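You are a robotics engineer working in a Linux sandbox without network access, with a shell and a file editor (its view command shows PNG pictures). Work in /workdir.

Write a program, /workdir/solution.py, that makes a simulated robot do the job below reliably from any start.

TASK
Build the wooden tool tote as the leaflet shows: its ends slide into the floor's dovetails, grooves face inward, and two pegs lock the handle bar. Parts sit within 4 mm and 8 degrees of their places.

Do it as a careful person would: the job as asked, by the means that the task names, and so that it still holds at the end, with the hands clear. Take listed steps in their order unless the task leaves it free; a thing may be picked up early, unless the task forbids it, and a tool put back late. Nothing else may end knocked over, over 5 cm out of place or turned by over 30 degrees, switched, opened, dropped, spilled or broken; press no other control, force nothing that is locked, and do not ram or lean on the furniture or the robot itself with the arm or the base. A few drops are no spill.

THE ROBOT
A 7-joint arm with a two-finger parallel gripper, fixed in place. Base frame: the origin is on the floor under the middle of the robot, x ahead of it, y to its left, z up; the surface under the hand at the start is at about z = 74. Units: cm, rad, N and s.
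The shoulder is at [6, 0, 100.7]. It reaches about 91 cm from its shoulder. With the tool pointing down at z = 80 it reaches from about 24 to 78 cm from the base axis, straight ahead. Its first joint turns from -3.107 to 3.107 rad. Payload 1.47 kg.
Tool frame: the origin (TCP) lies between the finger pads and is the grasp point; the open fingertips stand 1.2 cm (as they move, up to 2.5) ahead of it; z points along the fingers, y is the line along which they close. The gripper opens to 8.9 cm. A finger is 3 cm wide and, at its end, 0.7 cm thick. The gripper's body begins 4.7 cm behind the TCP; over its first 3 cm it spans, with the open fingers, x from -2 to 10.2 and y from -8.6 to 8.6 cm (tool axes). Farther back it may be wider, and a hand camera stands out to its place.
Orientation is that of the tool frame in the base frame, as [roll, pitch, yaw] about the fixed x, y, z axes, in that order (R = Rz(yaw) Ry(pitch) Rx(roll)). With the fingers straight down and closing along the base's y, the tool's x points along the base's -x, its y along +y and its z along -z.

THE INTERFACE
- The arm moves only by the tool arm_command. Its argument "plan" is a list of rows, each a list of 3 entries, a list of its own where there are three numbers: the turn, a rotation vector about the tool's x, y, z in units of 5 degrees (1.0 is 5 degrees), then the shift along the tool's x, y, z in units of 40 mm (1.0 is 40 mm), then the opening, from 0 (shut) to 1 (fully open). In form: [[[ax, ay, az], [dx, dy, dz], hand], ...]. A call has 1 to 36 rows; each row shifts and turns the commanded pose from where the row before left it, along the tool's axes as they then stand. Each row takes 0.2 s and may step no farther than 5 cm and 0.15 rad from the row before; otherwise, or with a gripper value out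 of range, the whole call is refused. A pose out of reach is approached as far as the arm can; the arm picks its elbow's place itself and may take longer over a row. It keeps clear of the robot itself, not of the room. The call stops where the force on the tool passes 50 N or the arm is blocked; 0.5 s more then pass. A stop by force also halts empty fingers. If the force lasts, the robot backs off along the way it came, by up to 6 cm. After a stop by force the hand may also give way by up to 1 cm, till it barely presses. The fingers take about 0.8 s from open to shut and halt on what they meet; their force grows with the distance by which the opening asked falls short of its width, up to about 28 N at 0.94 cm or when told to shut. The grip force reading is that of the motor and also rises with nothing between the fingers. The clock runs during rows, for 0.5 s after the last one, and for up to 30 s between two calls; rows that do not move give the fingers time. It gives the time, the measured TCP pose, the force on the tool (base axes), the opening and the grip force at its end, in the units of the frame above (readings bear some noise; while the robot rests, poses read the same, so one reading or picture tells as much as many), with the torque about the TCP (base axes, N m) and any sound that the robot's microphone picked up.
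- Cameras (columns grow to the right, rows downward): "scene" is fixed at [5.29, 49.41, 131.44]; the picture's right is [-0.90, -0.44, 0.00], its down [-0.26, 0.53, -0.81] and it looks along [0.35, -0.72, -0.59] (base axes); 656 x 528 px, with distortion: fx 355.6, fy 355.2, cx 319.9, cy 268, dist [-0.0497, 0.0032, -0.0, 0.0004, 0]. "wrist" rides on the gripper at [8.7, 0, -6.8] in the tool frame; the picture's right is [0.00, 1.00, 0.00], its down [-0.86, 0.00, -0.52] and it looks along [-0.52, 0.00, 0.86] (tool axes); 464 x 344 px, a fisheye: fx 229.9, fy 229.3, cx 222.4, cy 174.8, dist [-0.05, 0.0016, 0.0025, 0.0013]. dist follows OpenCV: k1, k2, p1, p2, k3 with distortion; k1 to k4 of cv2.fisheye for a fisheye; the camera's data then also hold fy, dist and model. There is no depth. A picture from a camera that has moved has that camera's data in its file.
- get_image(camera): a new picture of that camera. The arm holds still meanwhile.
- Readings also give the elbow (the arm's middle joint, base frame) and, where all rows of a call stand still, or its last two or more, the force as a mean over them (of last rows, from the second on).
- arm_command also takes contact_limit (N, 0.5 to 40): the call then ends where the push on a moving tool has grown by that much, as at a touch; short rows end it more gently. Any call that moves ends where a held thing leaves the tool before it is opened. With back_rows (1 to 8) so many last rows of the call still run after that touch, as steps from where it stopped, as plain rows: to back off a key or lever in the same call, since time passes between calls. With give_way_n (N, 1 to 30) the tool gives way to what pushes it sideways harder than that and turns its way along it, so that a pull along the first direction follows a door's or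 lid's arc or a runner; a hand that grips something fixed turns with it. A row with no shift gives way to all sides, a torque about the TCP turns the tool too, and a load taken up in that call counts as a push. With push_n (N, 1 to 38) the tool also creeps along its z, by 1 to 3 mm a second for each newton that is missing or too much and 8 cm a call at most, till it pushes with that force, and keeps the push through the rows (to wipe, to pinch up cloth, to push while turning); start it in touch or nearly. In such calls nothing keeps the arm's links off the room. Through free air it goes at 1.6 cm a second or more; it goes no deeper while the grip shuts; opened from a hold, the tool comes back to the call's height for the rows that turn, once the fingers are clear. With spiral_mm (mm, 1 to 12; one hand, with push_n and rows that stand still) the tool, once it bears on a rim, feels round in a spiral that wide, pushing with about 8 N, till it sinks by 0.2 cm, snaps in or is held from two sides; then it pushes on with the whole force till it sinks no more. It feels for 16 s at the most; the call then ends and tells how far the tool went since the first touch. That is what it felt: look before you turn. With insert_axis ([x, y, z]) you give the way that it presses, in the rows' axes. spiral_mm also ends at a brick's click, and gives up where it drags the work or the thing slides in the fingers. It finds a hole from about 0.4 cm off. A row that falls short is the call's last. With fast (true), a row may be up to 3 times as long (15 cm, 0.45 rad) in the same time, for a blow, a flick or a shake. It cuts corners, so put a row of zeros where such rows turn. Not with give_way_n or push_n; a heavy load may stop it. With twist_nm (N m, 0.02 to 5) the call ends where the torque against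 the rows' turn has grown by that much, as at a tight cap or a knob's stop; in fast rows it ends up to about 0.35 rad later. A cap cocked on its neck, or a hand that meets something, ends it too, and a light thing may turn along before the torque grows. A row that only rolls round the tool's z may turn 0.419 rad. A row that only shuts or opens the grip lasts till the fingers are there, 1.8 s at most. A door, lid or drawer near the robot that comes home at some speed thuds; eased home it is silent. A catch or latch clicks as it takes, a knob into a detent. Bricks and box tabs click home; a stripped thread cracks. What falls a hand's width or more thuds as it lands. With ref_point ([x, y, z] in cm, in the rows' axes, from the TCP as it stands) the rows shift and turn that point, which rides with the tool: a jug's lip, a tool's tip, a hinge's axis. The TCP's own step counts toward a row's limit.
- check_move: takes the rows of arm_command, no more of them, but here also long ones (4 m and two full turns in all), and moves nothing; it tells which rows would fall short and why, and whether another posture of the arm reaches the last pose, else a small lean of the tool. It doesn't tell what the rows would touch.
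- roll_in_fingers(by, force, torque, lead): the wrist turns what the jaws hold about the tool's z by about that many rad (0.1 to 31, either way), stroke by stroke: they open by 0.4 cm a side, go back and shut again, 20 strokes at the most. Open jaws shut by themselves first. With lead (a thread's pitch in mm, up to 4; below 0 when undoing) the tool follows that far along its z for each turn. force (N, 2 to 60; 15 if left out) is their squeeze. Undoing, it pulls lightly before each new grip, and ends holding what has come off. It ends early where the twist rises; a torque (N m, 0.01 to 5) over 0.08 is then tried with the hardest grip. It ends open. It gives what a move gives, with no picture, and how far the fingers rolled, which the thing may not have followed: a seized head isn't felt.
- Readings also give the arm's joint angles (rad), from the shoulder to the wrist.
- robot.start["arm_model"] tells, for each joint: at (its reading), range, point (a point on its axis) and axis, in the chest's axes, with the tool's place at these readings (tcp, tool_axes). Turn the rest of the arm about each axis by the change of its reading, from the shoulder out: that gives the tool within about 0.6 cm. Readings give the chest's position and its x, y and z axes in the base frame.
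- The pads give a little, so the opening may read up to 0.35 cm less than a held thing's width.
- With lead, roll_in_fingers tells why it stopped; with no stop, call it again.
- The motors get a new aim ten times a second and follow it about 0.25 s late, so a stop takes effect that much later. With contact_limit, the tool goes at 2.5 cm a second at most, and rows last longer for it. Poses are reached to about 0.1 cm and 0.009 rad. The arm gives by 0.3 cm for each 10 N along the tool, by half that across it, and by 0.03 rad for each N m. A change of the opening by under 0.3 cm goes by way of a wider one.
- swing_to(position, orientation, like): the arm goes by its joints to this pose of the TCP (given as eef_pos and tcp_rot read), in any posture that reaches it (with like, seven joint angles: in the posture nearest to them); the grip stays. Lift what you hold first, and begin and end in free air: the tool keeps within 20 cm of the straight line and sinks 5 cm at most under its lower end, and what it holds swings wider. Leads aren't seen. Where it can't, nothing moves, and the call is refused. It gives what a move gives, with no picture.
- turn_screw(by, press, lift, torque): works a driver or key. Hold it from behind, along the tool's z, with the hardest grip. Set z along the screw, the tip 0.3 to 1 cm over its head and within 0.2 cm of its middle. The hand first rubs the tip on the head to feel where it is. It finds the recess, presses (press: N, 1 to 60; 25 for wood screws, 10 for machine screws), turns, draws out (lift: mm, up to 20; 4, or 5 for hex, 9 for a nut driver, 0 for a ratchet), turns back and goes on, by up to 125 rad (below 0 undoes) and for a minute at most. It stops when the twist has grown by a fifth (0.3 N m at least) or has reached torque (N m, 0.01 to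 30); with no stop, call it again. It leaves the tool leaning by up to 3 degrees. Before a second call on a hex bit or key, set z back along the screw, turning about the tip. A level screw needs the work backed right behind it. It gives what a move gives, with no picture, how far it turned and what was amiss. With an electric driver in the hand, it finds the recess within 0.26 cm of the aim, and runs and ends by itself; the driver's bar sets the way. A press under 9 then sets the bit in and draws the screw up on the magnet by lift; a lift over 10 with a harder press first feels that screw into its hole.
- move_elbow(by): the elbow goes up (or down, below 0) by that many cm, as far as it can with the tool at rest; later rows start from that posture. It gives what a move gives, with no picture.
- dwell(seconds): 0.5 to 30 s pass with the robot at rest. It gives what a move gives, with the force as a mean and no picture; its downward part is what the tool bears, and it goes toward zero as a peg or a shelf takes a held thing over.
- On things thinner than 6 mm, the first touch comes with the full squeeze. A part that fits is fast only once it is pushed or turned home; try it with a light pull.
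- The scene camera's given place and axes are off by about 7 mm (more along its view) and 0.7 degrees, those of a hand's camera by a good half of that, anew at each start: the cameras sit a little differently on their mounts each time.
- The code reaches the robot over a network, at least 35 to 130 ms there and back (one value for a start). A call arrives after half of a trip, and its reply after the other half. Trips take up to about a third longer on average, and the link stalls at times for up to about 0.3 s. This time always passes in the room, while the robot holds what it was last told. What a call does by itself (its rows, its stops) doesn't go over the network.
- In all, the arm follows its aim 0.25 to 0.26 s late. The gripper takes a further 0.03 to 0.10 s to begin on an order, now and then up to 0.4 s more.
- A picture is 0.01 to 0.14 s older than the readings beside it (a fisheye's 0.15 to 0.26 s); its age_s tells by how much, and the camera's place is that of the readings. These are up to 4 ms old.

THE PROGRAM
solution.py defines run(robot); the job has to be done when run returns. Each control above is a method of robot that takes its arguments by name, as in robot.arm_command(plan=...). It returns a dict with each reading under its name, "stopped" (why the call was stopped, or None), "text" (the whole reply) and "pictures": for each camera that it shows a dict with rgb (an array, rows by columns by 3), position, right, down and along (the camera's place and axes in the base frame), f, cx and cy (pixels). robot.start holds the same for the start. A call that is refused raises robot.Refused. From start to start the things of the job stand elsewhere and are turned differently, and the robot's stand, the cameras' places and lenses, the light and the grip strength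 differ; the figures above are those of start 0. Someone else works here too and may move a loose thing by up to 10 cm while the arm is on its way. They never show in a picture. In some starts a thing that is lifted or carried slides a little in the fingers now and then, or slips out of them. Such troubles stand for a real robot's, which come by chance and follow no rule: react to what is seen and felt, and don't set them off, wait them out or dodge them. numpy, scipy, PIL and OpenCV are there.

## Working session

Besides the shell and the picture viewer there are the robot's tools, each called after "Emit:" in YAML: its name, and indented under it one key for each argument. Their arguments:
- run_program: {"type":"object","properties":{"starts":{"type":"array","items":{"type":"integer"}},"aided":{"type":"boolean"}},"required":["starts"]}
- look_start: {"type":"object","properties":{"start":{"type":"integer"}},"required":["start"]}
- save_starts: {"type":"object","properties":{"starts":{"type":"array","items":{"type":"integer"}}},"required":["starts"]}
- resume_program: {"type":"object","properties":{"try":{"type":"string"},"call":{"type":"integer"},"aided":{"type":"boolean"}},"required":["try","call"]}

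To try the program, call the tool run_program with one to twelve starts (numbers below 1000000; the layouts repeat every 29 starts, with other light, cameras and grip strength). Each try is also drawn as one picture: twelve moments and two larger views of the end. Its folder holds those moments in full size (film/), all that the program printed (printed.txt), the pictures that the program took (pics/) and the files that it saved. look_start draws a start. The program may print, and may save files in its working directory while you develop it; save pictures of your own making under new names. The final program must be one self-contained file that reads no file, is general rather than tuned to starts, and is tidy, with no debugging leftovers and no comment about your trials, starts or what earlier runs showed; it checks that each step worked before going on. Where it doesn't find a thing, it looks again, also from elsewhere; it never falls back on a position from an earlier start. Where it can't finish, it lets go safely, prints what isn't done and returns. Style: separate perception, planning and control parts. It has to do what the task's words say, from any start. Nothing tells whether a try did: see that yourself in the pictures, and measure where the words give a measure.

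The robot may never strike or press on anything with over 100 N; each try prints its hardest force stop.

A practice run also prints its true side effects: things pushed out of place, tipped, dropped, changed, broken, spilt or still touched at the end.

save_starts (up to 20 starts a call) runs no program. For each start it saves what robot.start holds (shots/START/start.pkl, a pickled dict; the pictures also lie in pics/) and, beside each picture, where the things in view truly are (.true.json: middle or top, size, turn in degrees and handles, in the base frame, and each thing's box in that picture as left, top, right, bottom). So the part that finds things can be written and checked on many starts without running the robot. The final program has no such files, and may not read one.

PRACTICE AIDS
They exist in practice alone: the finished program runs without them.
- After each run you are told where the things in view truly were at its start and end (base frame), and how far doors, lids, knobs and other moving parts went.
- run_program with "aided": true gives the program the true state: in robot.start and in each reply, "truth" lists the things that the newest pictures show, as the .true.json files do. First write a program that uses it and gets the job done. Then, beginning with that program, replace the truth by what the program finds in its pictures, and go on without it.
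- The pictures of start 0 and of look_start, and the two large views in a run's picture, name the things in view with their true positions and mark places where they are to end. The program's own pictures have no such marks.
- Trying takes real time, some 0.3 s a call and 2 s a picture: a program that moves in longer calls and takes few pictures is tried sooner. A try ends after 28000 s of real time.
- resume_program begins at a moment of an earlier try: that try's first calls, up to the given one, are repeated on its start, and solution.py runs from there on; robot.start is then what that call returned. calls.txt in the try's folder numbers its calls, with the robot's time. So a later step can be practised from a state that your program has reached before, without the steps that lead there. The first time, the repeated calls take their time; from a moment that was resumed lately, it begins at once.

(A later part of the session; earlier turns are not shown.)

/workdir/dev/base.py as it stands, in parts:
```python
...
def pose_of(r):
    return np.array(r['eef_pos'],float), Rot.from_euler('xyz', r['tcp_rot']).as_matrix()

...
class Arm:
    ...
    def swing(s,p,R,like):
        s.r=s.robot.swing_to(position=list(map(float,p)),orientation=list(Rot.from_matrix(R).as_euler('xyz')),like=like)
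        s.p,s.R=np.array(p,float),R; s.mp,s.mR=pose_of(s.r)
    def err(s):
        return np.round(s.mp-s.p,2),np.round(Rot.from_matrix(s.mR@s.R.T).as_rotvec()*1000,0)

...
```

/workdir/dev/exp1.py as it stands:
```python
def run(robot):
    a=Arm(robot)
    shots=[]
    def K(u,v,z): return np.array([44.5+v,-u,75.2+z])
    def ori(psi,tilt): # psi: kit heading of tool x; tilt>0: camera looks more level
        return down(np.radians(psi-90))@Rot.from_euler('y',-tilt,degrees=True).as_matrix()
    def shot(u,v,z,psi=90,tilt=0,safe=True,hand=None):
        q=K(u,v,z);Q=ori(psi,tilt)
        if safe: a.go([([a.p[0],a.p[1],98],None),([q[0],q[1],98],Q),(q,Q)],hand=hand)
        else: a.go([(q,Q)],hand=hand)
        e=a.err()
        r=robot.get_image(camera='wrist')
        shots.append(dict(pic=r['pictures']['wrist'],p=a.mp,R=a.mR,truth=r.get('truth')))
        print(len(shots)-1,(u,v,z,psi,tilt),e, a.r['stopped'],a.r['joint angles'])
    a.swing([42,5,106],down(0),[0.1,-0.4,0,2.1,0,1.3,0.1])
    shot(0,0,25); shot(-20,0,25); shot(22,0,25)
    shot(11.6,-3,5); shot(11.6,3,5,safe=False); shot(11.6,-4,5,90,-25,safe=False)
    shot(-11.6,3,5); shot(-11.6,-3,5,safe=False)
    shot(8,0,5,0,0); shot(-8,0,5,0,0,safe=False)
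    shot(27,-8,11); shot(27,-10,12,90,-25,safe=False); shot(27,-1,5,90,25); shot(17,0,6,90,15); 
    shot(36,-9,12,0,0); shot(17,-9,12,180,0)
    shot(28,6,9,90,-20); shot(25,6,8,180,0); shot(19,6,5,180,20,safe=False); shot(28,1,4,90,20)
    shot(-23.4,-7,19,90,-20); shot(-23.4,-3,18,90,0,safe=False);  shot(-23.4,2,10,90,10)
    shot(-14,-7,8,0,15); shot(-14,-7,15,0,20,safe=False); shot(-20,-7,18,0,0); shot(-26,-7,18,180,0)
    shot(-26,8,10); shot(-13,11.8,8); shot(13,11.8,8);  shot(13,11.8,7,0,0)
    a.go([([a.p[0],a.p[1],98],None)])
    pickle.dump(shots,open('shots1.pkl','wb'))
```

View /workdir/dev/sheet.png

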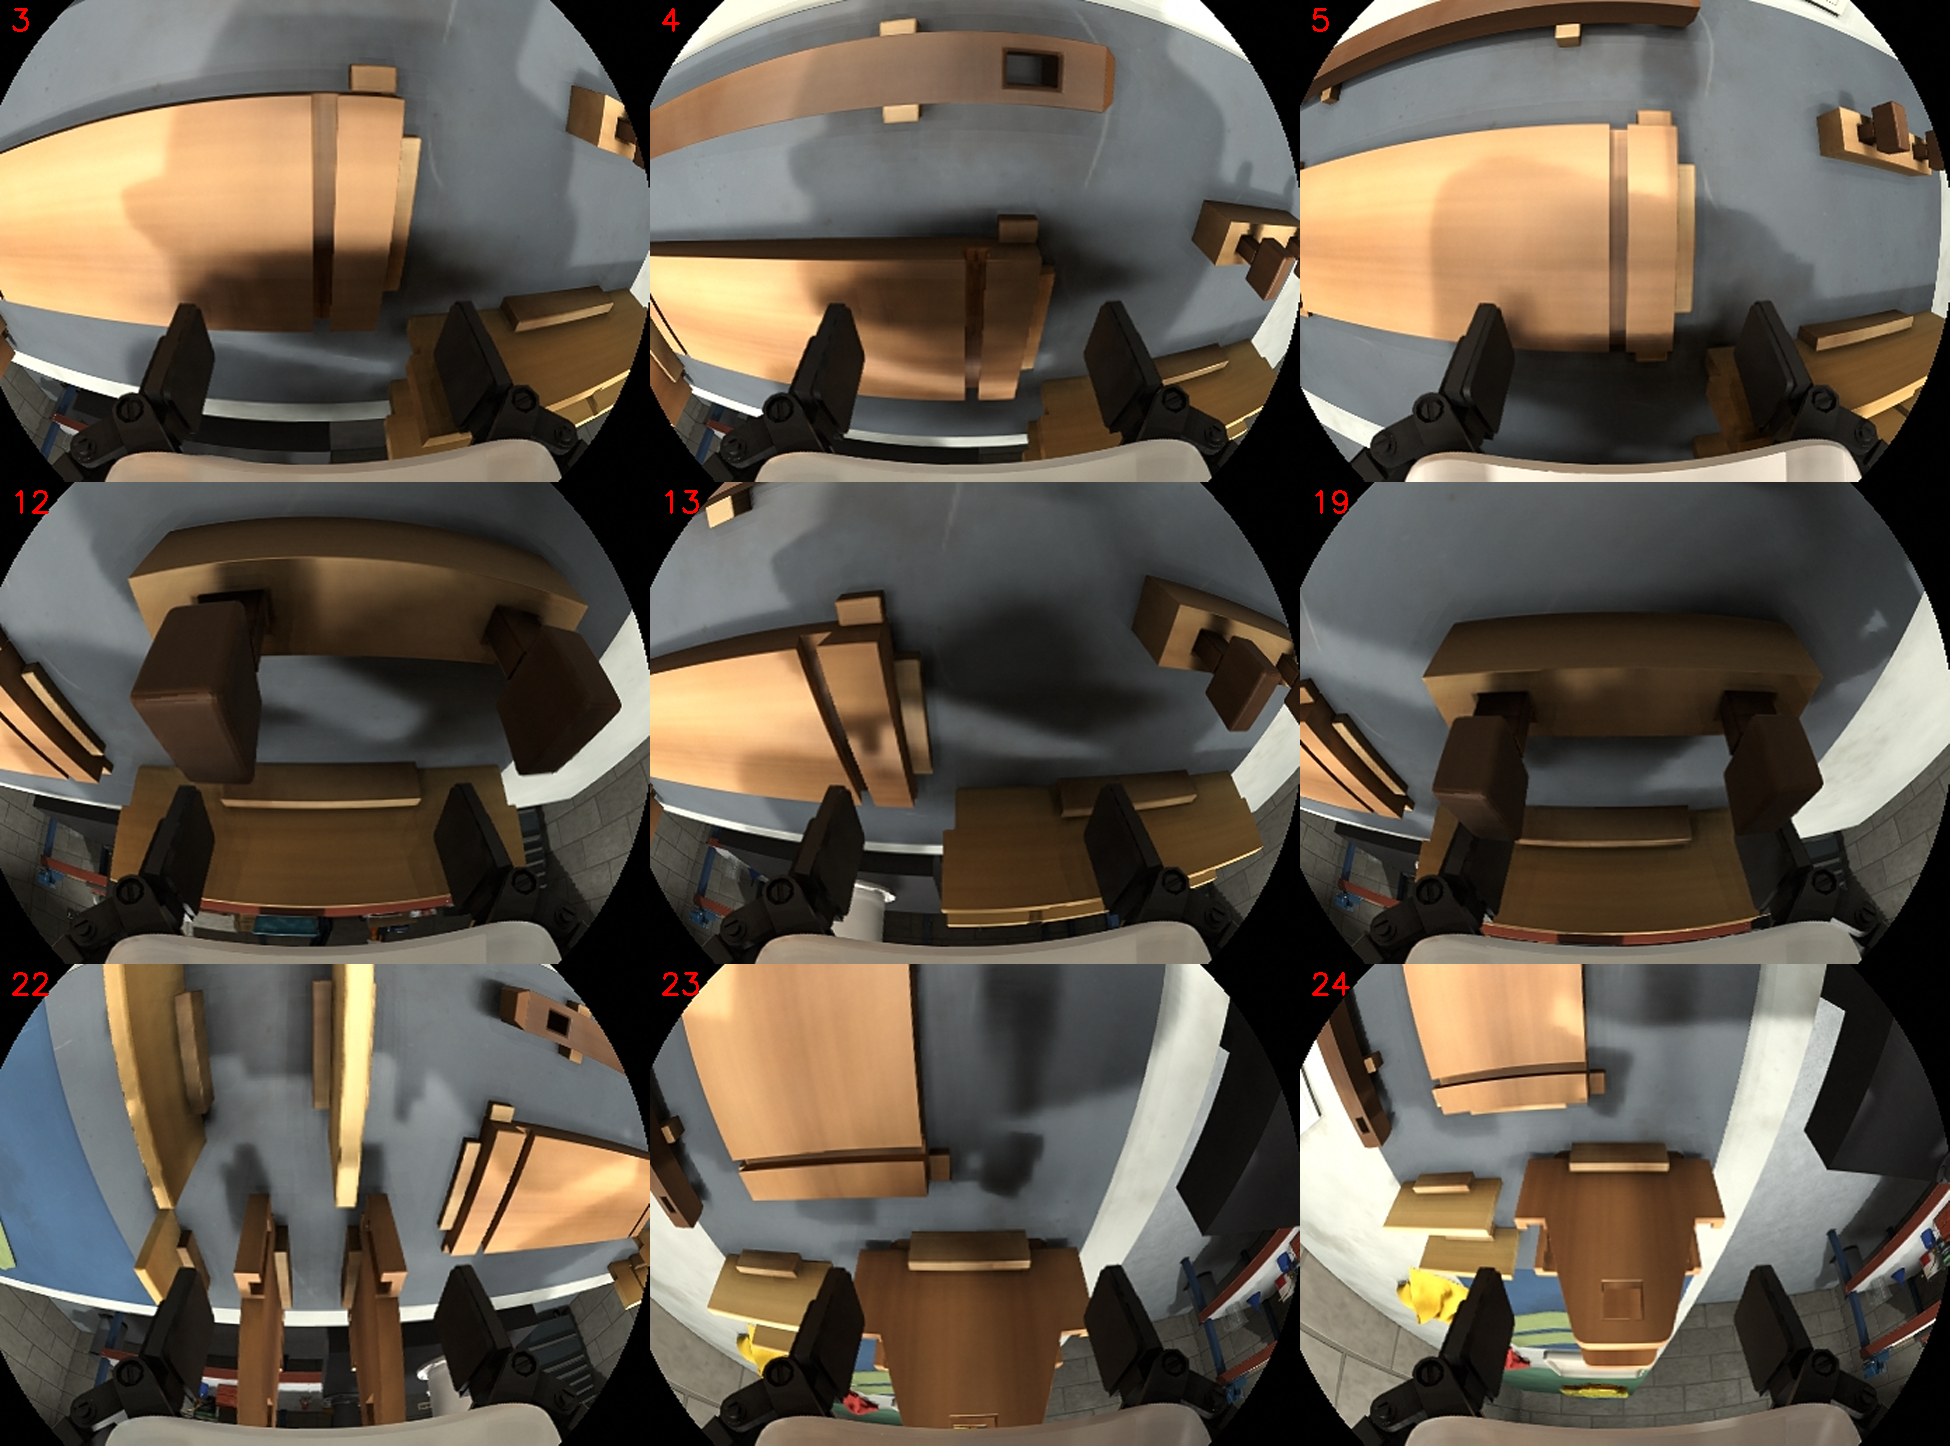

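```bash
cd /workdir; cat > dev/geo.py <<'E'
import numpy as np, cv2, pickle
from scipy.spatial.transform import Rotation as Rot
from scipy.spatial import ConvexHull, cKDTree
from scipy import ndimage

def pose(p=(0,0,0),R=None,yaw=None):
    T=np.eye(4); T[:3,3]=p
    if R is not None: T[:3,:3]=R
    if yaw is not None: T[:3,:3]=Rot.from_euler('z',yaw).as_matrix()
    return T
def twist(x): return pose(x[:3],Rot.from_rotvec(x[3:]).as_matrix())
def apply(T,p): return np.asarray(p)@T[:3,:3].T+T[:3,3]
inv=np.linalg.inv

class View:
    def __init__(s,pic):
        s.rgb=pic['rgb']; s.f=np.array([pic['f'],pic['fy']]); s.c=np.array([pic['cx'],pic['cy']]); s.k=np.array(pic['dist'],float); s.fish=pic['model']=='fisheye'
        U,_,V=np.linalg.svd(np.array([pic['right'],pic['down'],pic['along']]).T)
        s.T0=pose(pic['position'],U@V); s.T=s.T0.copy()
    def pix(s,q):
        r=np.hypot(q[...,0],q[...,1])+1e-9
        if s.fish:
            t=np.arctan2(r,q[...,2]); t=np.minimum(t,1.5); t2=t*t
            d=t*(1+t2*(s.k[0]+t2*(s.k[1]+t2*(s.k[2]+t2*s.k[3]))))
            return q[...,:2]*(d/r)[...,None]*s.f+s.c
        z=np.maximum(q[...,2],0.5*r); x,y=q[...,0]/z,q[...,1]/z; r2=x*x+y*y; g=1+r2*(s.k[0]+r2*(s.k[1]+r2*s.k[4]))
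        return np.stack([x*g+2*s.k[2]*x*y+s.k[3]*(r2+2*x*x),y*g+s.k[2]*(r2+2*y*y)+2*s.k[3]*x*y],-1)*s.f+s.c
    def project(s,p): return s.pix(apply(inv(s.T),p))

def rectify(view,K,o,ax,ay,xr,yr,res=0.02):
    """picture resampled on the plane o + x*ax + y*ay (kit frame K); y up"""
    X,Y=np.meshgrid(np.arange(xr[0],xr[1],res),np.arange(yr[1],yr[0],-res))
    P=apply(K,np.array(o,float)+X[...,None]*np.array(ax,float)+Y[...,None]*np.array(ay,float))
    uv=view.project(P).astype(np.float32)
    im=cv2.remap(view.rgb[...,::-1].copy(),uv[...,0],uv[...,1],cv2.INTER_CUBIC)
    m=np.percentile(im,99.5); im=(255*np.clip(im/max(m,1),0,1)**0.75).astype(np.uint8)
    for x in np.arange(np.ceil(xr[0]*2)/2,xr[1],0.5):
        c=int(round((x-xr[0])/res)); whole=abs(x-round(x))<1e-6
        im[::(6 if whole else 14),min(c,im.shape[1]-1)]=(0,255,0) if whole else (255,255,0)
        if whole: cv2.putText(im,'%d'%round(x),(c+2,12),0,0.4,(255,0,255),1)
    for y in np.arange(np.ceil(yr[0]*2)/2,yr[1],0.5):
        r=int(round((yr[1]-y)/res)); whole=abs(y-round(y))<1e-6
        im[min(r,im.shape[0]-1),::(6 if whole else 14)]=(0,255,0) if whole else (255,255,0)
        if whole: cv2.putText(im,'%d'%round(y),(2,r-2),0,0.4,(255,0,255),1)
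    return im
def sheet(ims,path='/workdir/dev/sheet.png',W=1900):
    rows=[];row=[];w=0
    for im in ims:
        if row and w+im.shape[1]>W: rows.append(row);row=[];w=0
        row.append(im);w+=im.shape[1]+4
    rows.append(row)
    H=sum(max(i.shape[0] for i in r)+4 for r in rows); Wd=max(sum(i.shape[1]+4 for i in r) for r in rows)
    out=np.full((H,Wd,3),255,np.uint8);y=0
    for r in rows:
        x=0
        for i in r: out[y:y+i.shape[0],x:x+i.shape[1]]=i; x+=i.shape[1]+4
        y+=max(i.shape[0] for i in r)+4
    cv2.imwrite(path,out)

def box(x0,x1,y0,y1,z0,z1): return np.array([[x,y,z] for x in (x0,x1) for y in (y0,y1) for z in (z0,z1)],float)
def prism(axis,lo,hi,outline):
    return np.array([np.insert(np.array(p,float),axis,t) for t in (lo,hi) for p in outline])

class Shape:
    def __init__(s,solids,gap=0.4):
        s.planes=[];pts=[];dirs=[];ids=[];ends=[]
        s.corners=np.vstack(solids)
        for V in solids:
            h=ConvexHull(V); eq=h.equations
            s.planes.append(eq[np.unique(eq.round(6)+0.0,axis=0,return_index=True)[1]])
            for i,(tri,nb) in enumerate(zip(h.simplices,h.neighbors)):
                for k in range(3):
                    if nb[k]>i and eq[i,:3]@eq[nb[k],:3]<0.97:
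                        a,b=V[np.delete(tri,k)]; L=np.linalg.norm(b-a); n=max(1,int(round(L/gap)))
                        if L<0.3: continue
                        pts.append(a+np.outer((np.arange(n)+.5)/n,b-a)); dirs.append(np.tile((b-a)/L,(n,1))); ids.append(np.full(n,len(ends))); ends.append((a,b))
        P,D,I=np.vstack(pts),np.vstack(dirs),np.concatenate(ids)
        A=np.cross(D,[0.31,0.53,0.79]);A/=np.linalg.norm(A,axis=1)[:,None];B=np.cross(D,A)
        ang=np.arange(24)*np.pi/12
        ring=P[:,None]+0.02*(np.cos(ang)[:,None]*A[:,None]+np.sin(ang)[:,None]*B[:,None])
        fill=s.contains(ring).mean(1)
        keep=(fill<0.43)
        s.P,s.D,s.I,s.ends=P[keep],D[keep],I[keep],ends
    def contains(s,p):
        return np.any([np.all(p@E[:,:3].T+E[:,3]<=1e-9,-1) for E in s.planes],0)
    def blocks(s,p,eye,grow=-0.03):
        hit=np.zeros(len(p),bool)
        for E in s.planes:
            a=p@E[:,:3].T+E[:,3]-grow; b=eye@E[:,:3].T+E[:,3]-grow
            t=a/np.where(abs(a-b)<1e-12,1e-12,a-b)
            lo=np.where((a>0),np.where(b>0,2,t),0).max(1); hi=np.where((b>0)&(a<=0),t,1).min(1)
            hit|=lo<hi
        return hit
E
cat > dev/cal0.py <<'E'
from geo import *
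from scipy.optimize import least_squares
import sys
sh=pickle.load(open('/workdir/runs/007_start0/shots1.pkl','rb'))
views=[View(s['pic']) for s in sh]
K=pose([44.5,0,75.2],yaw=-np.pi/2)
def cbox(u,v,a,b,z0,z1): return Shape([box(u-a/2,u+a/2,v-b/2,v+b/2,z0,z1)])
shapes=[cbox(0,0,78,30,-1.2,0),cbox(0,0,28,10,0,1.8),cbox(27,-12.5,22.9,1,0,7.2),cbox(27,-6.3,22.9,1,0,7.2),cbox(0,11.8,30.6,2,1.2,3.2)]+[cbox(u,v,.8,10.9,0,5.7) for u,v in [(-33.5,-7),(-22.5,8.5),(-30,8.5)]]
occ=shapes+[cbox(-20,-7,1.2,13.8,0,14.5),cbox(-26.8,-7,1.2,13.8,0,14.5)]
def measure(v,P,D,rng):
    uv=v.project(P); t=v.project(P+0.01*D)-uv; t/=np.linalg.norm(t,axis=1)[:,None]+1e-12; n=t[:,::-1]*[1,-1]
    s=np.arange(-rng-1,rng+1.01,0.5)
    im=v.rgb.astype(np.float32); prof=0
    for o in (-1.5,0,1.5):
        q=(uv[:,None]+s[:,None]*n[:,None]+o*t[:,None]).astype(np.float32)
        prof=prof+cv2.remap(im,q[...,0],q[...,1],cv2.INTER_CUBIC)/3
    g=np.linalg.norm(prof[:,2:]-prof[:,:-2],axis=2); ss=s[1:-1]
    pk=(g[:,1:-1]>=g[:,2:])&(g[:,1:-1]>=g[:,:-2])
    sc=g[:,1:-1]*pk*np.exp(-0.5*(ss[1:-1]/rng)**2); i=sc.argmax(1)+1; k=np.arange(len(P))
    a,b,c=g[k,i-1],g[k,i],g[k,i+1]; off=ss[i]+0.5*0.5*(a-c)/np.minimum(a-2*b+c,-1e-6)
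    ok=sc.max(1)>12
    return uv+off[:,None]*n,n,ok
def seen(v,P):
    uv=v.project(P); h,w=v.rgb.shape[:2]
    ok=(uv[:,0]>6)&(uv[:,0]<w-6)&(uv[:,1]>6)&(uv[:,1]<h-40)&(np.linalg.norm(uv-v.c,axis=1)<215)
    ok&=~((uv[:,1]>208)&((uv[:,0]<160)|(uv[:,0]>303)))
    return ok
if __name__=='__main__':
    x=np.zeros(16)
    def setx(x):
        for v,s in zip(views,sh):
            v.T=v.T0@twist(x[:6]); v.f=np.array([s['pic']['f'],s['pic']['fy']])*(1+x[12]); v.c=np.array([s['pic']['cx'],s['pic']['cy']])+x[13:15]; v.k=np.array(s['pic']['dist'])+[x[15],0,0,0]
    free=int(sys.argv[1])
    for rng in (10,6,4,2.5,2,2):
        setx(x); M=[]; Kx=K@twist(x[6:12])
        for v in views:
            P=np.vstack([s.P for s in shapes]);D=np.vstack([s.D for s in shapes])
            ok=seen(v,apply(Kx,P))&(P[:,2]>-0.1); eye=apply(inv(Kx),v.T[:3,3])
            for s in occ: ok&=~s.blocks(P,eye)
            P,D=P[ok],D[ok]
            m,n,ok=measure(v,apply(Kx,P),D@Kx[:3,:3].T,rng); M.append((P[ok],m[ok],n[ok]))
        def res(x):
            setx(x);Kx=K@twist(x[6:12])
            return np.concatenate([((v.project(apply(Kx,P))-m)*n).sum(1) for v,(P,m,n) in zip(views,M)]+[x*1e4*(np.arange(16)>=free)])
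        r=least_squares(res,x,loss='cauchy',f_scale=rng/5); x=r.x
        print(rng,len(r.fun),np.median(abs(r.fun)).round(3),x.round(4))
    np.save('x0.npy',x)
    setx(x);Kx=K@twist(x[6:12])
    print([np.median(abs(((v.project(apply(Kx,P))-m)*n).sum(1))).round(2).item() for v,(P,m,n) in zip(views,M)])
E
cd dev; python3 cal0.py 16; python3 cal0.py 12
```

```text
10 14157 0.893 [-5.2850e-01 -1.0640e-01  1.2710e-01 -7.5000e-03  7.6000e-03  4.4000e-03
 -1.2550e-01 -6.2100e-02 -2.1350e-01  1.0000e-04  5.0000e-04  9.0000e-04
  6.0000e-04  1.5536e+00  2.4950e-01  5.0000e-04]
6 14333 0.618 [-5.7340e-01 -1.1130e-01  1.3220e-01 -7.6000e-03  5.8000e-03  4.5000e-03
 -1.2630e-01 -6.3000e-02 -2.1650e-01  1.0000e-04 -1.0000e-04  1.0000e-03
  2.0000e-04  1.0412e+00  1.4130e-01 -5.0000e-04]
4 14196 0.54 [-5.730e-01 -1.125e-01  1.306e-01 -7.500e-03  5.000e-03  4.400e-03
 -1.243e-01 -6.150e-02 -2.118e-01  0.000e+00 -4.000e-04  1.000e-03
  3.000e-04  8.756e-01  1.073e-01 -1.200e-03]
2.5 13884 0.473 [-5.698e-01 -1.012e-01  1.037e-01 -6.900e-03  4.200e-03  4.300e-03
 -1.201e-01 -6.290e-02 -1.822e-01 -3.000e-04 -5.000e-04  1.000e-03
  1.000e-04  6.954e-01 -5.500e-02 -1.300e-03]
2 13684 0.444 [-5.665e-01 -9.200e-02  8.780e-02 -6.700e-03  3.800e-03  4.200e-03
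 -1.184e-01 -6.580e-02 -1.627e-01 -4.000e-04 -6.000e-04  1.100e-03
  1.000e-04  6.278e-01 -1.074e-01 -1.400e-03]
2 13687 0.443 [-5.662e-01 -9.110e-02  8.670e-02 -6.700e-03  3.800e-03  4.200e-03
 -1.181e-01 -6.610e-02 -1.617e-01 -4.000e-04 -6.000e-04  1.100e-03
  1.000e-04  6.319e-01 -1.133e-01 -1.300e-03]
[0.27, 0.27, 0.27, 0.53, 0.93, 0.65, 0.55, 0.49, 0.23, 0.19, 0.39, 0.67, 0.4, 0.44, 0.53, 1.13, 1.05, 0.55, 0.38, 0.99, 0.24, 0.45, 0.57, 0.57, 0.8, 0.67, 0.76, 0.59, 0.64, 0.2, 0.59]
10 14157 0.897 [-5.318e-01 -1.135e-01  1.439e-01 -6.600e-03  5.000e-04  4.200e-03
 -1.259e-01 -6.180e-02 -2.142e-01 -1.000e-04  5.000e-04  1.000e-03
  1.000e-04  0.000e+00  0.000e+00  1.000e-04]
6 14325 0.624 [-5.755e-01 -1.109e-01  1.308e-01 -6.900e-03  1.000e-03  4.300e-03
 -1.272e-01 -6.350e-02 -2.159e-01 -0.000e+00 -0.000e+00  1.000e-03
 -0.000e+00  0.000e+00  0.000e+00 -1.000e-04]
4 14193 0.538 [-5.744e-01 -1.123e-01  1.335e-01 -7.000e-03  1.000e-03  4.300e-03
 -1.242e-01 -6.250e-02 -2.107e-01 -1.000e-04 -4.000e-04  1.000e-03
  0.000e+00  0.000e+00  0.000e+00 -1.100e-03]
2.5 13879 0.474 [-5.705e-01 -1.014e-01  1.061e-01 -7.200e-03  1.000e-03  4.200e-03
 -1.198e-01 -6.430e-02 -1.828e-01 -4.000e-04 -5.000e-04  1.000e-03
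  0.000e+00  0.000e+00 -0.000e+00 -1.200e-03]
2 13678 0.443 [-0.5681 -0.0929  0.0902 -0.0073  0.0009  0.0042 -0.1183 -0.0664 -0.1655
 -0.0006 -0.0006  0.0011 -0.      0.     -0.     -0.0013]
2 13676 0.443 [-5.683e-01 -9.210e-02  8.880e-02 -7.300e-03  1.000e-03  4.100e-03
 -1.183e-01 -6.630e-02 -1.633e-01 -5.000e-04 -6.000e-04  1.100e-03
  0.000e+00  0.000e+00 -0.000e+00 -1.300e-03]
[0.27, 0.28, 0.26, 0.54, 0.91, 0.62, 0.55, 0.49, 0.25, 0.22, 0.38, 0.69, 0.4, 0.45, 0.52, 1.11, 1.05, 0.53, 0.42, 0.97, 0.25, 0.46, 0.57, 0.6, 0.82, 0.66, 0.77, 0.6, 0.66, 0.21, 0.56]
```

```bash
cd /workdir/dev; cat > cal1.py <<'E'
from cal0 import *
x=np.load('x0.npy'); Kx=K@twist(x[6:12])
Ts=[]
for j,v in enumerate(views):
    T1=v.T0@twist(x[:6]); y=np.zeros(6)
    for rng in (4,2.5,2):
        v.T=T1@twist(y)
        P=np.vstack([s.P for s in shapes]);D=np.vstack([s.D for s in shapes])
        ok=seen(v,apply(Kx,P))&(P[:,2]>-0.1); eye=apply(inv(Kx),v.T[:3,3])
        for s in occ: ok&=~s.blocks(P,eye)
        P,D=P[ok],D[ok]
        m,n,ok=measure(v,apply(Kx,P),D@Kx[:3,:3].T,rng); P,m,n=P[ok],m[ok],n[ok]
        def res(y):
            v.T=T1@twist(y); return np.r_[((v.project(apply(Kx,P))-m)*n).sum(1),y[:3]/0.1,y[3:]/0.003]
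        r=least_squares(res,y,loss='cauchy',f_scale=0.4); y=r.x
    v.T=T1@twist(y); Ts.append(v.T)
    tcp=apply(inv(T1),sh[j]['p'])
    print(j,len(P),np.median(abs(r.fun)).round(2),'tcp',sh[j]['p'],'shift',(apply(v.T,tcp)-sh[j]['p']).round(2),(T1[:3,:3]@y[3:]*1000).round(1))
pickle.dump((Kx,Ts),open('cal1.pkl','wb'))
E
python3 cal1.py; cat > rect.py <<'E'
from cal0 import *
Kx,Ts=pickle.load(open('cal1.pkl','rb'))
for v,T in zip(views,Ts): v.T=T
U,V,Z=np.eye(3)
E
python3 - <<'E'
from rect import *
sheet([rectify(views[5],Kx,(0,0,1.8),U,V,(9.5,16),(-7,7)),rectify(views[3],Kx,(0,0,1.8),U,V,(9.5,16),(-7,7)),rectify(views[4],Kx,(0,0,3.2),U,V,(7,16),(9.5,14)),rectify(views[4],Kx,(0,5,0),U,Z,(9.5,15),(-.5,2.5),0.01),
rectify(views[11],Kx,(27,-6.3,7.2),U,V,(-12,12),(-1.5,1.5)),rectify(views[13],Kx,(27,-5.8,0),U,Z,(-12.5,0),(-1,8))])
E
```

```text
0 1403 0.22 tcp [ 44.55   0.17 100.12] shift [ 0.02 -0.08  0.1 ] [ 0.9 -0.2  0.3]
1 1388 0.21 tcp [ 44.28  20.   100.23] shift [ 0.03 -0.01  0.09] [ 0.1 -0.3  0.5]
2 1100 0.16 tcp [ 44.42 -22.1  100.27] shift [ 0.05 -0.11  0.02] [0.8 0.4 0.7]
3 167 0.2 tcp [ 41.62 -11.62  80.15] shift [ 0.05 -0.01  0.09] [ 0.2  5.5 -0.5]
4 214 0.17 tcp [ 47.58 -11.51  80.02] shift [-0.06  0.01  0.03] [-0.2 -1.1 -0.2]
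5 166 0.11 tcp [ 40.84 -11.76  80.36] shift [-0.   -0.1   0.03] [ 3.6 -0.1 -5. ]
6 241 0.2 tcp [47.43 11.55 80.1 ] shift [ 0.01  0.   -0.04] [ 0.7 -1.   0.8]
7 179 0.21 tcp [41.49 11.6  80.25] shift [ 0.03  0.03 -0.03] [-8.5  0.7  2. ]
8 237 0.17 tcp [44.63 -7.92 80.37] shift [0.05 0.02 0.01] [-3.8  2.3  0.5]
9 188 0.12 tcp [44.39  8.18 80.28] shift [-0.    0.09 -0.03] [-4.2  1.9  1.8]
10 427 0.2 tcp [ 36.17 -27.07  86.29] shift [-0.02 -0.13 -0.01] [ 4.2 -4.1 -2.2]
11 562 0.22 tcp [ 34.42 -27.12  87.23] shift [-0.07 -0.07 -0.16] [ 0.7 -1.7  0.2]
12 193 0.28 tcp [ 43.47 -27.18  80.19] shift [ 0.08 -0.03  0.05] [ 1.1 -1.5  0.8]
13 170 0.13 tcp [ 44.37 -17.15  80.95] shift [0.01 0.02 0.03] [ 0.3  4.2 -0.9]
14 436 0.22 tcp [ 35.49 -36.09  87.16] shift [-0.05  0.01 -0.06] [ 3.6  0.3 -0.3]
15 541 0.23 tcp [ 35.44 -17.    87.2 ] shift [-0.02  0.04 -0.08] [2.8 5.7 2.7]
16 240 0.08 tcp [ 50.33 -28.05  84.14] shift [ 0.15 -0.16 -0.05] [ 0.7 -0.1  1.9]
17 220 0.13 tcp [ 50.44 -25.01  83.22] shift [-0.    0.04 -0.05] [1.  1.8 1.2]
18 155 0.13 tcp [ 50.41 -19.01  80.21] shift [0.05 0.02 0.  ] [-0.3 -1.1  3.3]
19 65 0.48 tcp [ 45.56 -28.1   79.24] shift [-0.04 -0.14  0.05] [ 0.2 -0.   0.4]
20 960 0.17 tcp [37.42 23.36 94.35] shift [-0.04  0.06  0.01] [-2.2 -0.7 -0.2]
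21 738 0.19 tcp [41.51 23.32 93.25] shift [ 0.07 -0.04 -0.06] [-1.6  3.6  1.5]
22 426 0.23 tcp [46.28 23.32 85.32] shift [-0.07  0.03 -0.01] [-1.8  3.1  2.1]
23 200 0.13 tcp [37.41 13.77 83.24] shift [-0.04 -0.02  0.13] [-0.5  2.7  2.3]
24 320 0.2 tcp [37.41 13.79 90.29] shift [0.03 0.   0.06] [-0.4 -2.8  0.2]
25 373 0.2 tcp [37.4  19.8  93.12] shift [-0.01  0.16  0.12] [-2.7  1.9 -0.6]
26 700 0.19 tcp [37.51 25.92 93.29] shift [-0.06 -0.05 -0.14] [-3.2  1.8  0.2]
27 582 0.29 tcp [52.51 25.91 85.08] shift [-0.02 -0.01  0.07] [-1.2  2.4  2.1]
28 474 0.18 tcp [56.15 12.98 83.22] shift [ 0.13 -0.02  0.16] [-1.6 -5.4  0.7]
29 343 0.13 tcp [ 56.52 -13.34  83.3 ] shift [ 0.02  0.02 -0.07] [ 1.8  5.2 -0.1]
30 283 0.15 tcp [ 56.2  -12.89  82.26] shift [ 0.09 -0.05  0.02] [-4.   3.5  2.6]
```

View /workdir/dev/sheet.png

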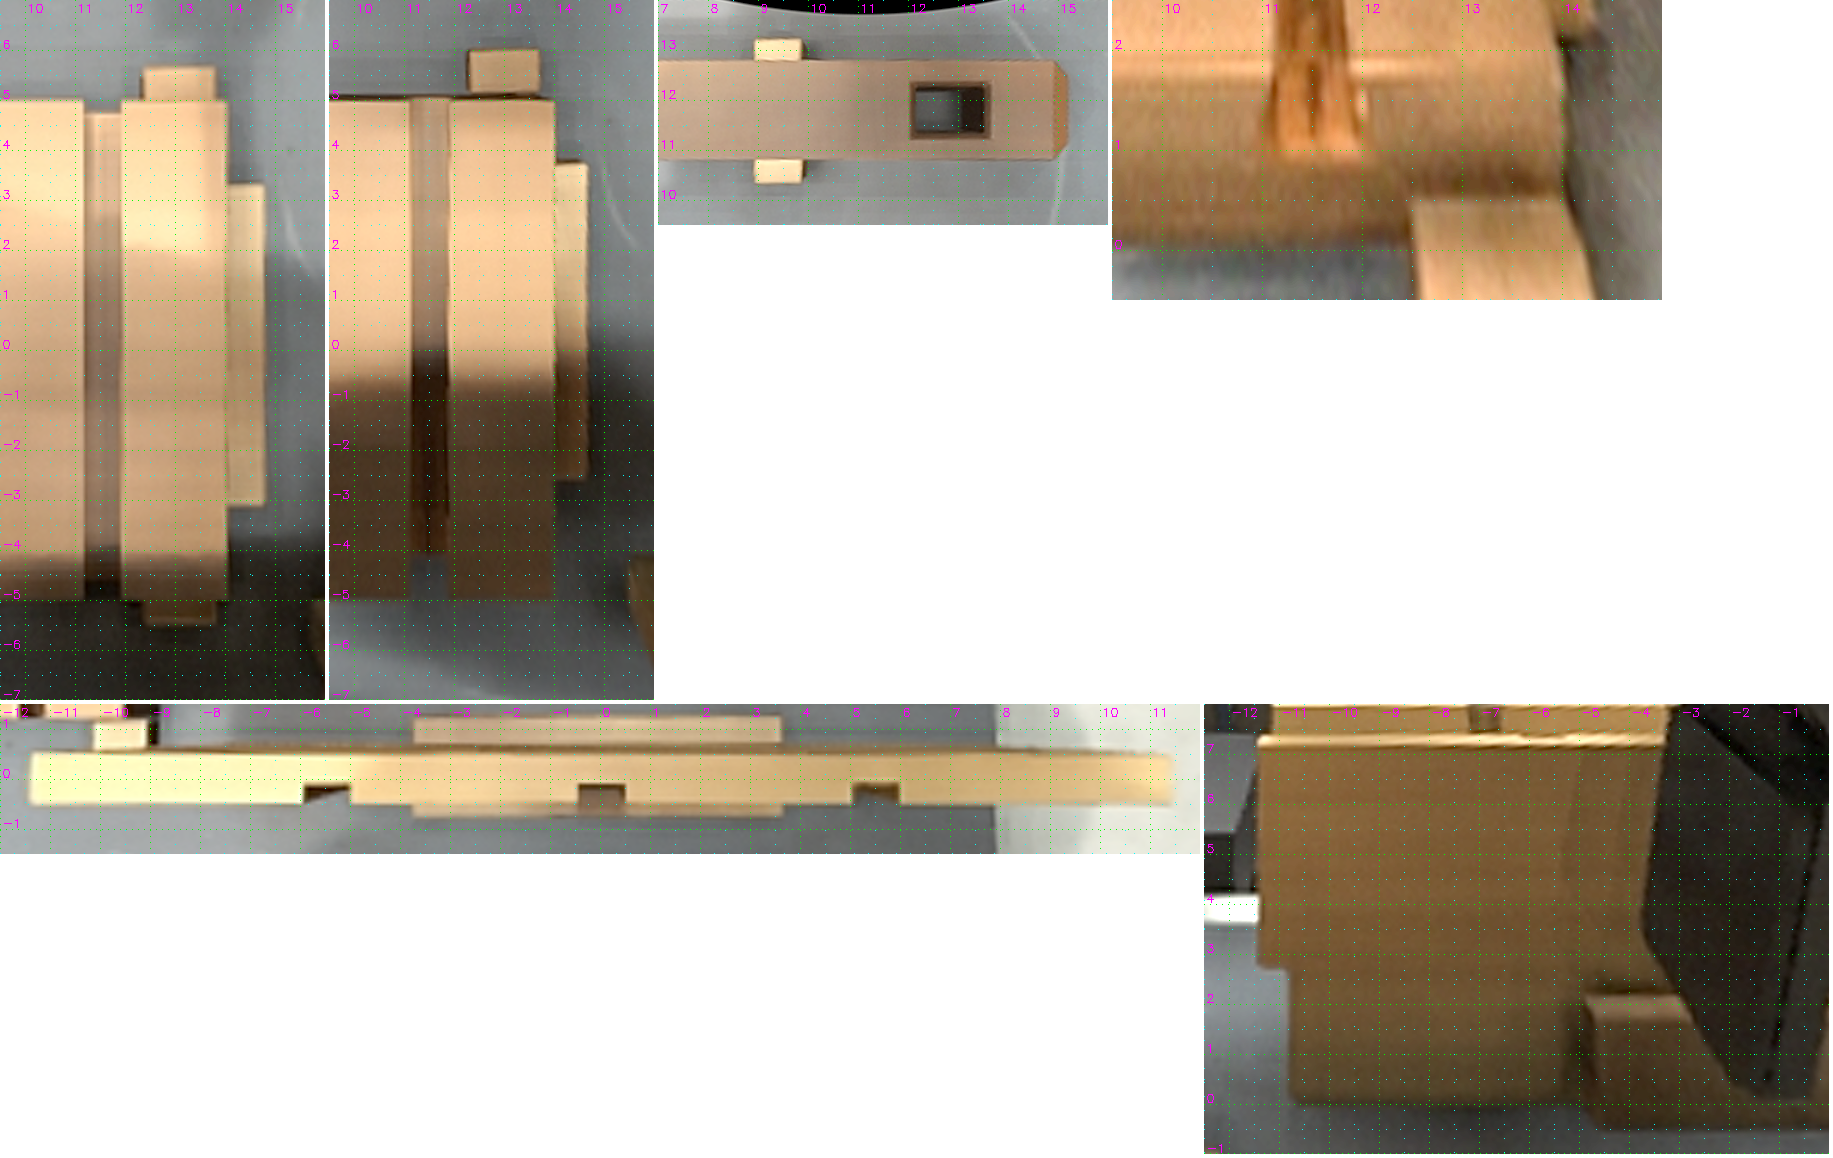

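```bash
cd /workdir; python3 - <<'E'
s=open('dev/exp1.py').read()
s=s.replace("""        e=a.err()
        r=robot.get_image(camera='wrist')
        shots.append(dict(pic=r['pictures']['wrist'],p=a.mp,R=a.mR,truth=r.get('truth')))
        print(len(shots)-1,(u,v,z,psi,tilt),e, a.r['stopped'],a.r['joint angles'])
""","""        e=a.err()
        a.r=robot.dwell(seconds=0.7); a.mp,a.mR=pose_of(a.r)
        r=robot.get_image(camera='wrist')
        shots.append(dict(pic=r['pictures']['wrist'],p=a.mp,R=a.mR,cp=a.p,cR=a.R,q=a.r['joint angles']))
""")
s=s.replace("shot(-26,8,10);","shot(-23.4,0,9,90,20); shot(-20,-1,9,90,0,safe=False); shot(-13,-7,3.5,0,0); shot(-16,-9,9,0,20,safe=False);shot(-31,-7,12,180,10); shot(-26,8,10);")
s=s.replace(" shot(-13,-7,3.5,0,0); shot(-16,-9,9,0,20,safe=False);shot(-31,-7,12,180,10);"," shot(-14,-7,5,0,25); shot(-33,-7,12,180,20); shot(-21,-7,17,0,-15);").replace("shot(-20,-1,9,90,0,safe=False);","shot(-20,3,10,90,-10);")
open('dev/exp1.py','w').write(s)
E
cat dev/base.py dev/exp1.py > solution.py
```

```text
(no output)
```

Emit:
run_program:
  starts: [0]

```text
start 0: the program ran to its end; ended at 183 s after 110 calls; force stops 0; side effects: none; picture: runs/008_start0/film.png
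truly, at the start (base frame, cm): tote end middle [37.5, 20.0, 82.4], turned -90.0 degrees; tote side middle [32.0, -27.0, 78.8], turned -90.0 degrees; oak peg middle [50.5, -25.0, 78.1], turned -90.0 degrees; tote end middle [37.5, 26.8, 82.4], turned 90.0 degrees; tote side middle [38.2, -27.0, 78.8], turned 90.0 degrees; oak peg middle [50.5, -31.0, 78.1], turned -90.0 degrees; tote divider middle [37.5, 33.5, 78.0], turned -90.0 degrees; tote divider middle [53.0, 22.5, 78.0], turned -90.0 degrees; tote divider middle [53.0, 30.0, 78.0], turned -90.0 degrees; oak handle bar middle [56.3, 0.0, 77.4], turned -90.0 degrees; tote floor middle [44.5, 0.0, 76.1], turned -90.0 degrees; tote board middle [44.5, 0.0, 75.8], turned -90.0 degrees
truly, at the end (base frame, cm): tote end middle [37.3, 20.0, 82.4], turned -91.0 degrees; tote side middle [32.0, -27.0, 78.8], turned -90.0 degrees; oak peg middle [50.5, -25.0, 78.1], turned -90.0 degrees; tote end middle [37.5, 26.8, 82.4], turned 90.0 degrees; tote side middle [38.2, -27.0, 78.8], turned 90.0 degrees; oak peg middle [50.5, -31.0, 78.1], turned -90.0 degrees; tote divider middle [37.5, 33.5, 78.0], turned -90.0 degrees; tote divider middle [53.0, 22.5, 78.0], turned -90.0 degrees; tote divider middle [53.0, 30.0, 78.0], turned -90.0 degrees; oak handle bar middle [56.3, 0.0, 77.4], turned -90.0 degrees; tote leaflet middle [73.9, -9.0, 87.3], turned -97.0 degrees; tote floor middle [44.5, 0.0, 76.1], turned -90.0 degrees; tote board middle [44.5, 0.0, 75.8], turned -90.0 degrees
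```

```bash
cd /workdir/dev; sed -i 's/007_start0/008_start0/' cal0.py; python3 cal0.py 16 | tail -4; python3 cal0.py 12 | tail -4; python3 cal1.py
```

```text
2 15557 0.273 [-5.410e-01 -2.780e-02 -2.280e-02 -8.600e-03  4.500e-03  4.800e-03
 -1.173e-01 -9.430e-02 -2.420e-02 -2.000e-04 -4.000e-04  6.000e-04
  2.000e-04  7.273e-01  1.397e-01 -1.200e-03]
[0.25, 0.29, 0.22, 0.2, 0.2, 0.33, 0.4, 0.24, 0.2, 0.19, 0.42, 0.35, 0.45, 0.4, 0.31, 0.33, 0.34, 0.28, 0.39, 0.06, 0.2, 0.21, 0.26, 0.18, 0.2, 0.25, 0.27, 0.32, 0.27, 0.3, 0.3, 0.22, 0.34, 0.22, 0.24, 0.42]
2 15552 0.273 [-5.440e-01 -3.050e-02 -1.820e-02 -8.000e-03  1.200e-03  4.600e-03
 -1.182e-01 -9.430e-02 -2.550e-02 -3.000e-04 -4.000e-04  6.000e-04
  0.000e+00  0.000e+00  0.000e+00 -1.200e-03]
[0.25, 0.29, 0.21, 0.21, 0.2, 0.36, 0.39, 0.23, 0.19, 0.18, 0.4, 0.34, 0.46, 0.42, 0.31, 0.35, 0.36, 0.27, 0.41, 0.07, 0.2, 0.22, 0.25, 0.17, 0.22, 0.25, 0.27, 0.33, 0.28, 0.31, 0.3, 0.24, 0.35, 0.21, 0.27, 0.42]
0 1421 0.22 tcp [ 44.56   0.2  100.12] shift [0.01 0.   0.06] [ 1.  -0.   0.2]
1 1377 0.21 tcp [ 44.25  19.96 100.21] shift [-0.03 -0.03  0.05] [ 0.8 -0.2  0.2]
2 1111 0.17 tcp [ 44.47 -22.03 100.3 ] shift [ 0.05 -0.07  0.03] [ 0.6  0.9 -0.2]
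3 167 0.19 tcp [ 41.65 -11.62  80.18] shift [-0.01 -0.    0.01] [ 0.6 -0.5 -1.3]
4 216 0.14 tcp [ 47.54 -11.5   80.09] shift [-0.01  0.01  0.  ] [-0.8 -3.5 -0.8]
5 159 0.14 tcp [ 40.81 -11.65  80.21] shift [ 0.04 -0.04  0.05] [-0.   6.4  0.9]
6 233 0.23 tcp [47.36 11.61 80.08] shift [-0.    0.02 -0.03] [ 0.6 -1.7  0.4]
7 177 0.15 tcp [41.54 11.56 80.18] shift [-0.    0.03  0.02] [ 0.  -0.4  0.7]
8 239 0.14 tcp [44.63 -7.93 80.38] shift [ 0.01 -0.    0.  ] [-4.3  0.4 -0. ]
9 187 0.11 tcp [44.35  8.16 80.28] shift [-0.    0.06  0.  ] [-4.1  1.2  1.4]
10 438 0.17 tcp [ 36.19 -27.04  86.28] shift [-0.07 -0.06  0.02] [ 3.4 -4.6 -1.6]
11 561 0.24 tcp [ 34.37 -27.08  87.15] shift [-0.03 -0.07  0.01] [ 1.5 -2.9 -0.2]
12 193 0.14 tcp [ 43.33 -27.13  80.19] shift [ 0.19  0.01 -0.04] [ 1.2 20.5  1.3]
13 169 0.19 tcp [ 44.27 -17.16  80.91] shift [ 0.03 -0.03 -0.  ] [-0.2 -0.  -0.2]
14 433 0.25 tcp [ 35.54 -36.04  87.11] shift [-0.05  0.04 -0.04] [-2.  -3.8 -0.1]
15 529 0.24 tcp [ 35.4  -16.97  87.16] shift [-0.02 -0.05 -0.04] [-0.4 -0.8 -0.6]
16 239 0.13 tcp [ 50.31 -28.13  84.18] shift [ 0.03 -0.02  0.01] [-0.4 -1.6  0.7]
17 207 0.14 tcp [ 50.37 -25.01  83.16] shift [-0.03 -0.01  0.04] [ 0.7 -3.5  1.1]
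18 163 0.2 tcp [ 50.46 -18.94  80.22] shift [ 0.03  0.03 -0.  ] [-2.2  2.9  2.5]
19 56 0.14 tcp [ 45.6  -28.03  79.23] shift [ 0.01 -0.03 -0.01] [-0.3 -0.5  0.4]
20 951 0.18 tcp [37.44 23.35 94.32] shift [-0.03 -0.    0.01] [-0.1 -2.2 -0.2]
21 738 0.19 tcp [41.45 23.37 93.18] shift [-0.01  0.01  0.02] [-1.2 -0.5  1.5]
22 428 0.17 tcp [46.23 23.25 85.3 ] shift [-0.04  0.01  0.02] [ 0.5 -2.2  2.3]
23 198 0.11 tcp [37.4  13.81 83.34] shift [-0.01 -0.01 -0.01] [-0.3 -0.2  0.6]
24 320 0.17 tcp [37.43 13.84 90.34] shift [-0.02 -0.04  0.01] [-0.1 -1.   1.4]
25 379 0.14 tcp [37.44 19.78 93.25] shift [-0.04  0.01  0.05] [-0.  -0.9  0.9]
26 700 0.19 tcp [37.56 25.84 93.29] shift [-0.   -0.02  0.02] [ 1.3 -0.9  0.1]
27 327 0.18 tcp [44.49 23.24 84.17] shift [-0.02  0.02  0.03] [ 0.5 -1.5  1.1]
28 674 0.23 tcp [47.4  19.99 85.43] shift [-0.01  0.01  0.03] [ 0.5 -1.5  1.1]
29 128 0.09 tcp [37.65 13.95 80.24] shift [-0.03 -0.01 -0.  ] [-0.2 -0.1  0.9]
30 357 0.18 tcp [37.46 32.55 87.29] shift [ 0.01 -0.07  0.04] [12.1 -0.1 -1.1]
31 417 0.17 tcp [37.5  20.86 92.26] shift [-0.02  0.07  0.03] [-3.  -0.9 -0.8]
32 580 0.3 tcp [52.66 25.88 85.42] shift [-0.05  0.    0.  ] [0.6 0.3 2.4]
33 450 0.15 tcp [56.37 12.72 83.19] shift [0.01 0.   0.02] [-0.3 -2.8 -0.1]
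34 354 0.13 tcp [ 56.09 -13.09  83.4 ] shift [ 0.03 -0.03  0.02] [ 1.2 -1.6 -0.8]
35 283 0.13 tcp [ 56.24 -13.14  82.27] shift [ 0.01  0.06 -0.03] [-5.1 -1.5  0.8]
```

```bash
cd /workdir/dev; python3 - <<'E'
from rect import *
sheet([rectify(views[23],Kx,(-19.4,-7,0),V,Z,(-8,8),(-1,12),0.025),rectify(views[24],Kx,(-19.4,-7,0),V,Z,(-8,8),(-1,16),0.025),rectify(views[26],Kx,(-20.6,-7,0),V,Z,(-8,8),(-1,16),0.025),
rectify(views[28],Kx,(0,-7,7),U,V,(-29,-18),(3,8),0.015),rectify(views[27],Kx,(0,-0.1,0),U,Z,(-29,-18),(-1,9),0.015)])
E
```

```text
(no output)
```

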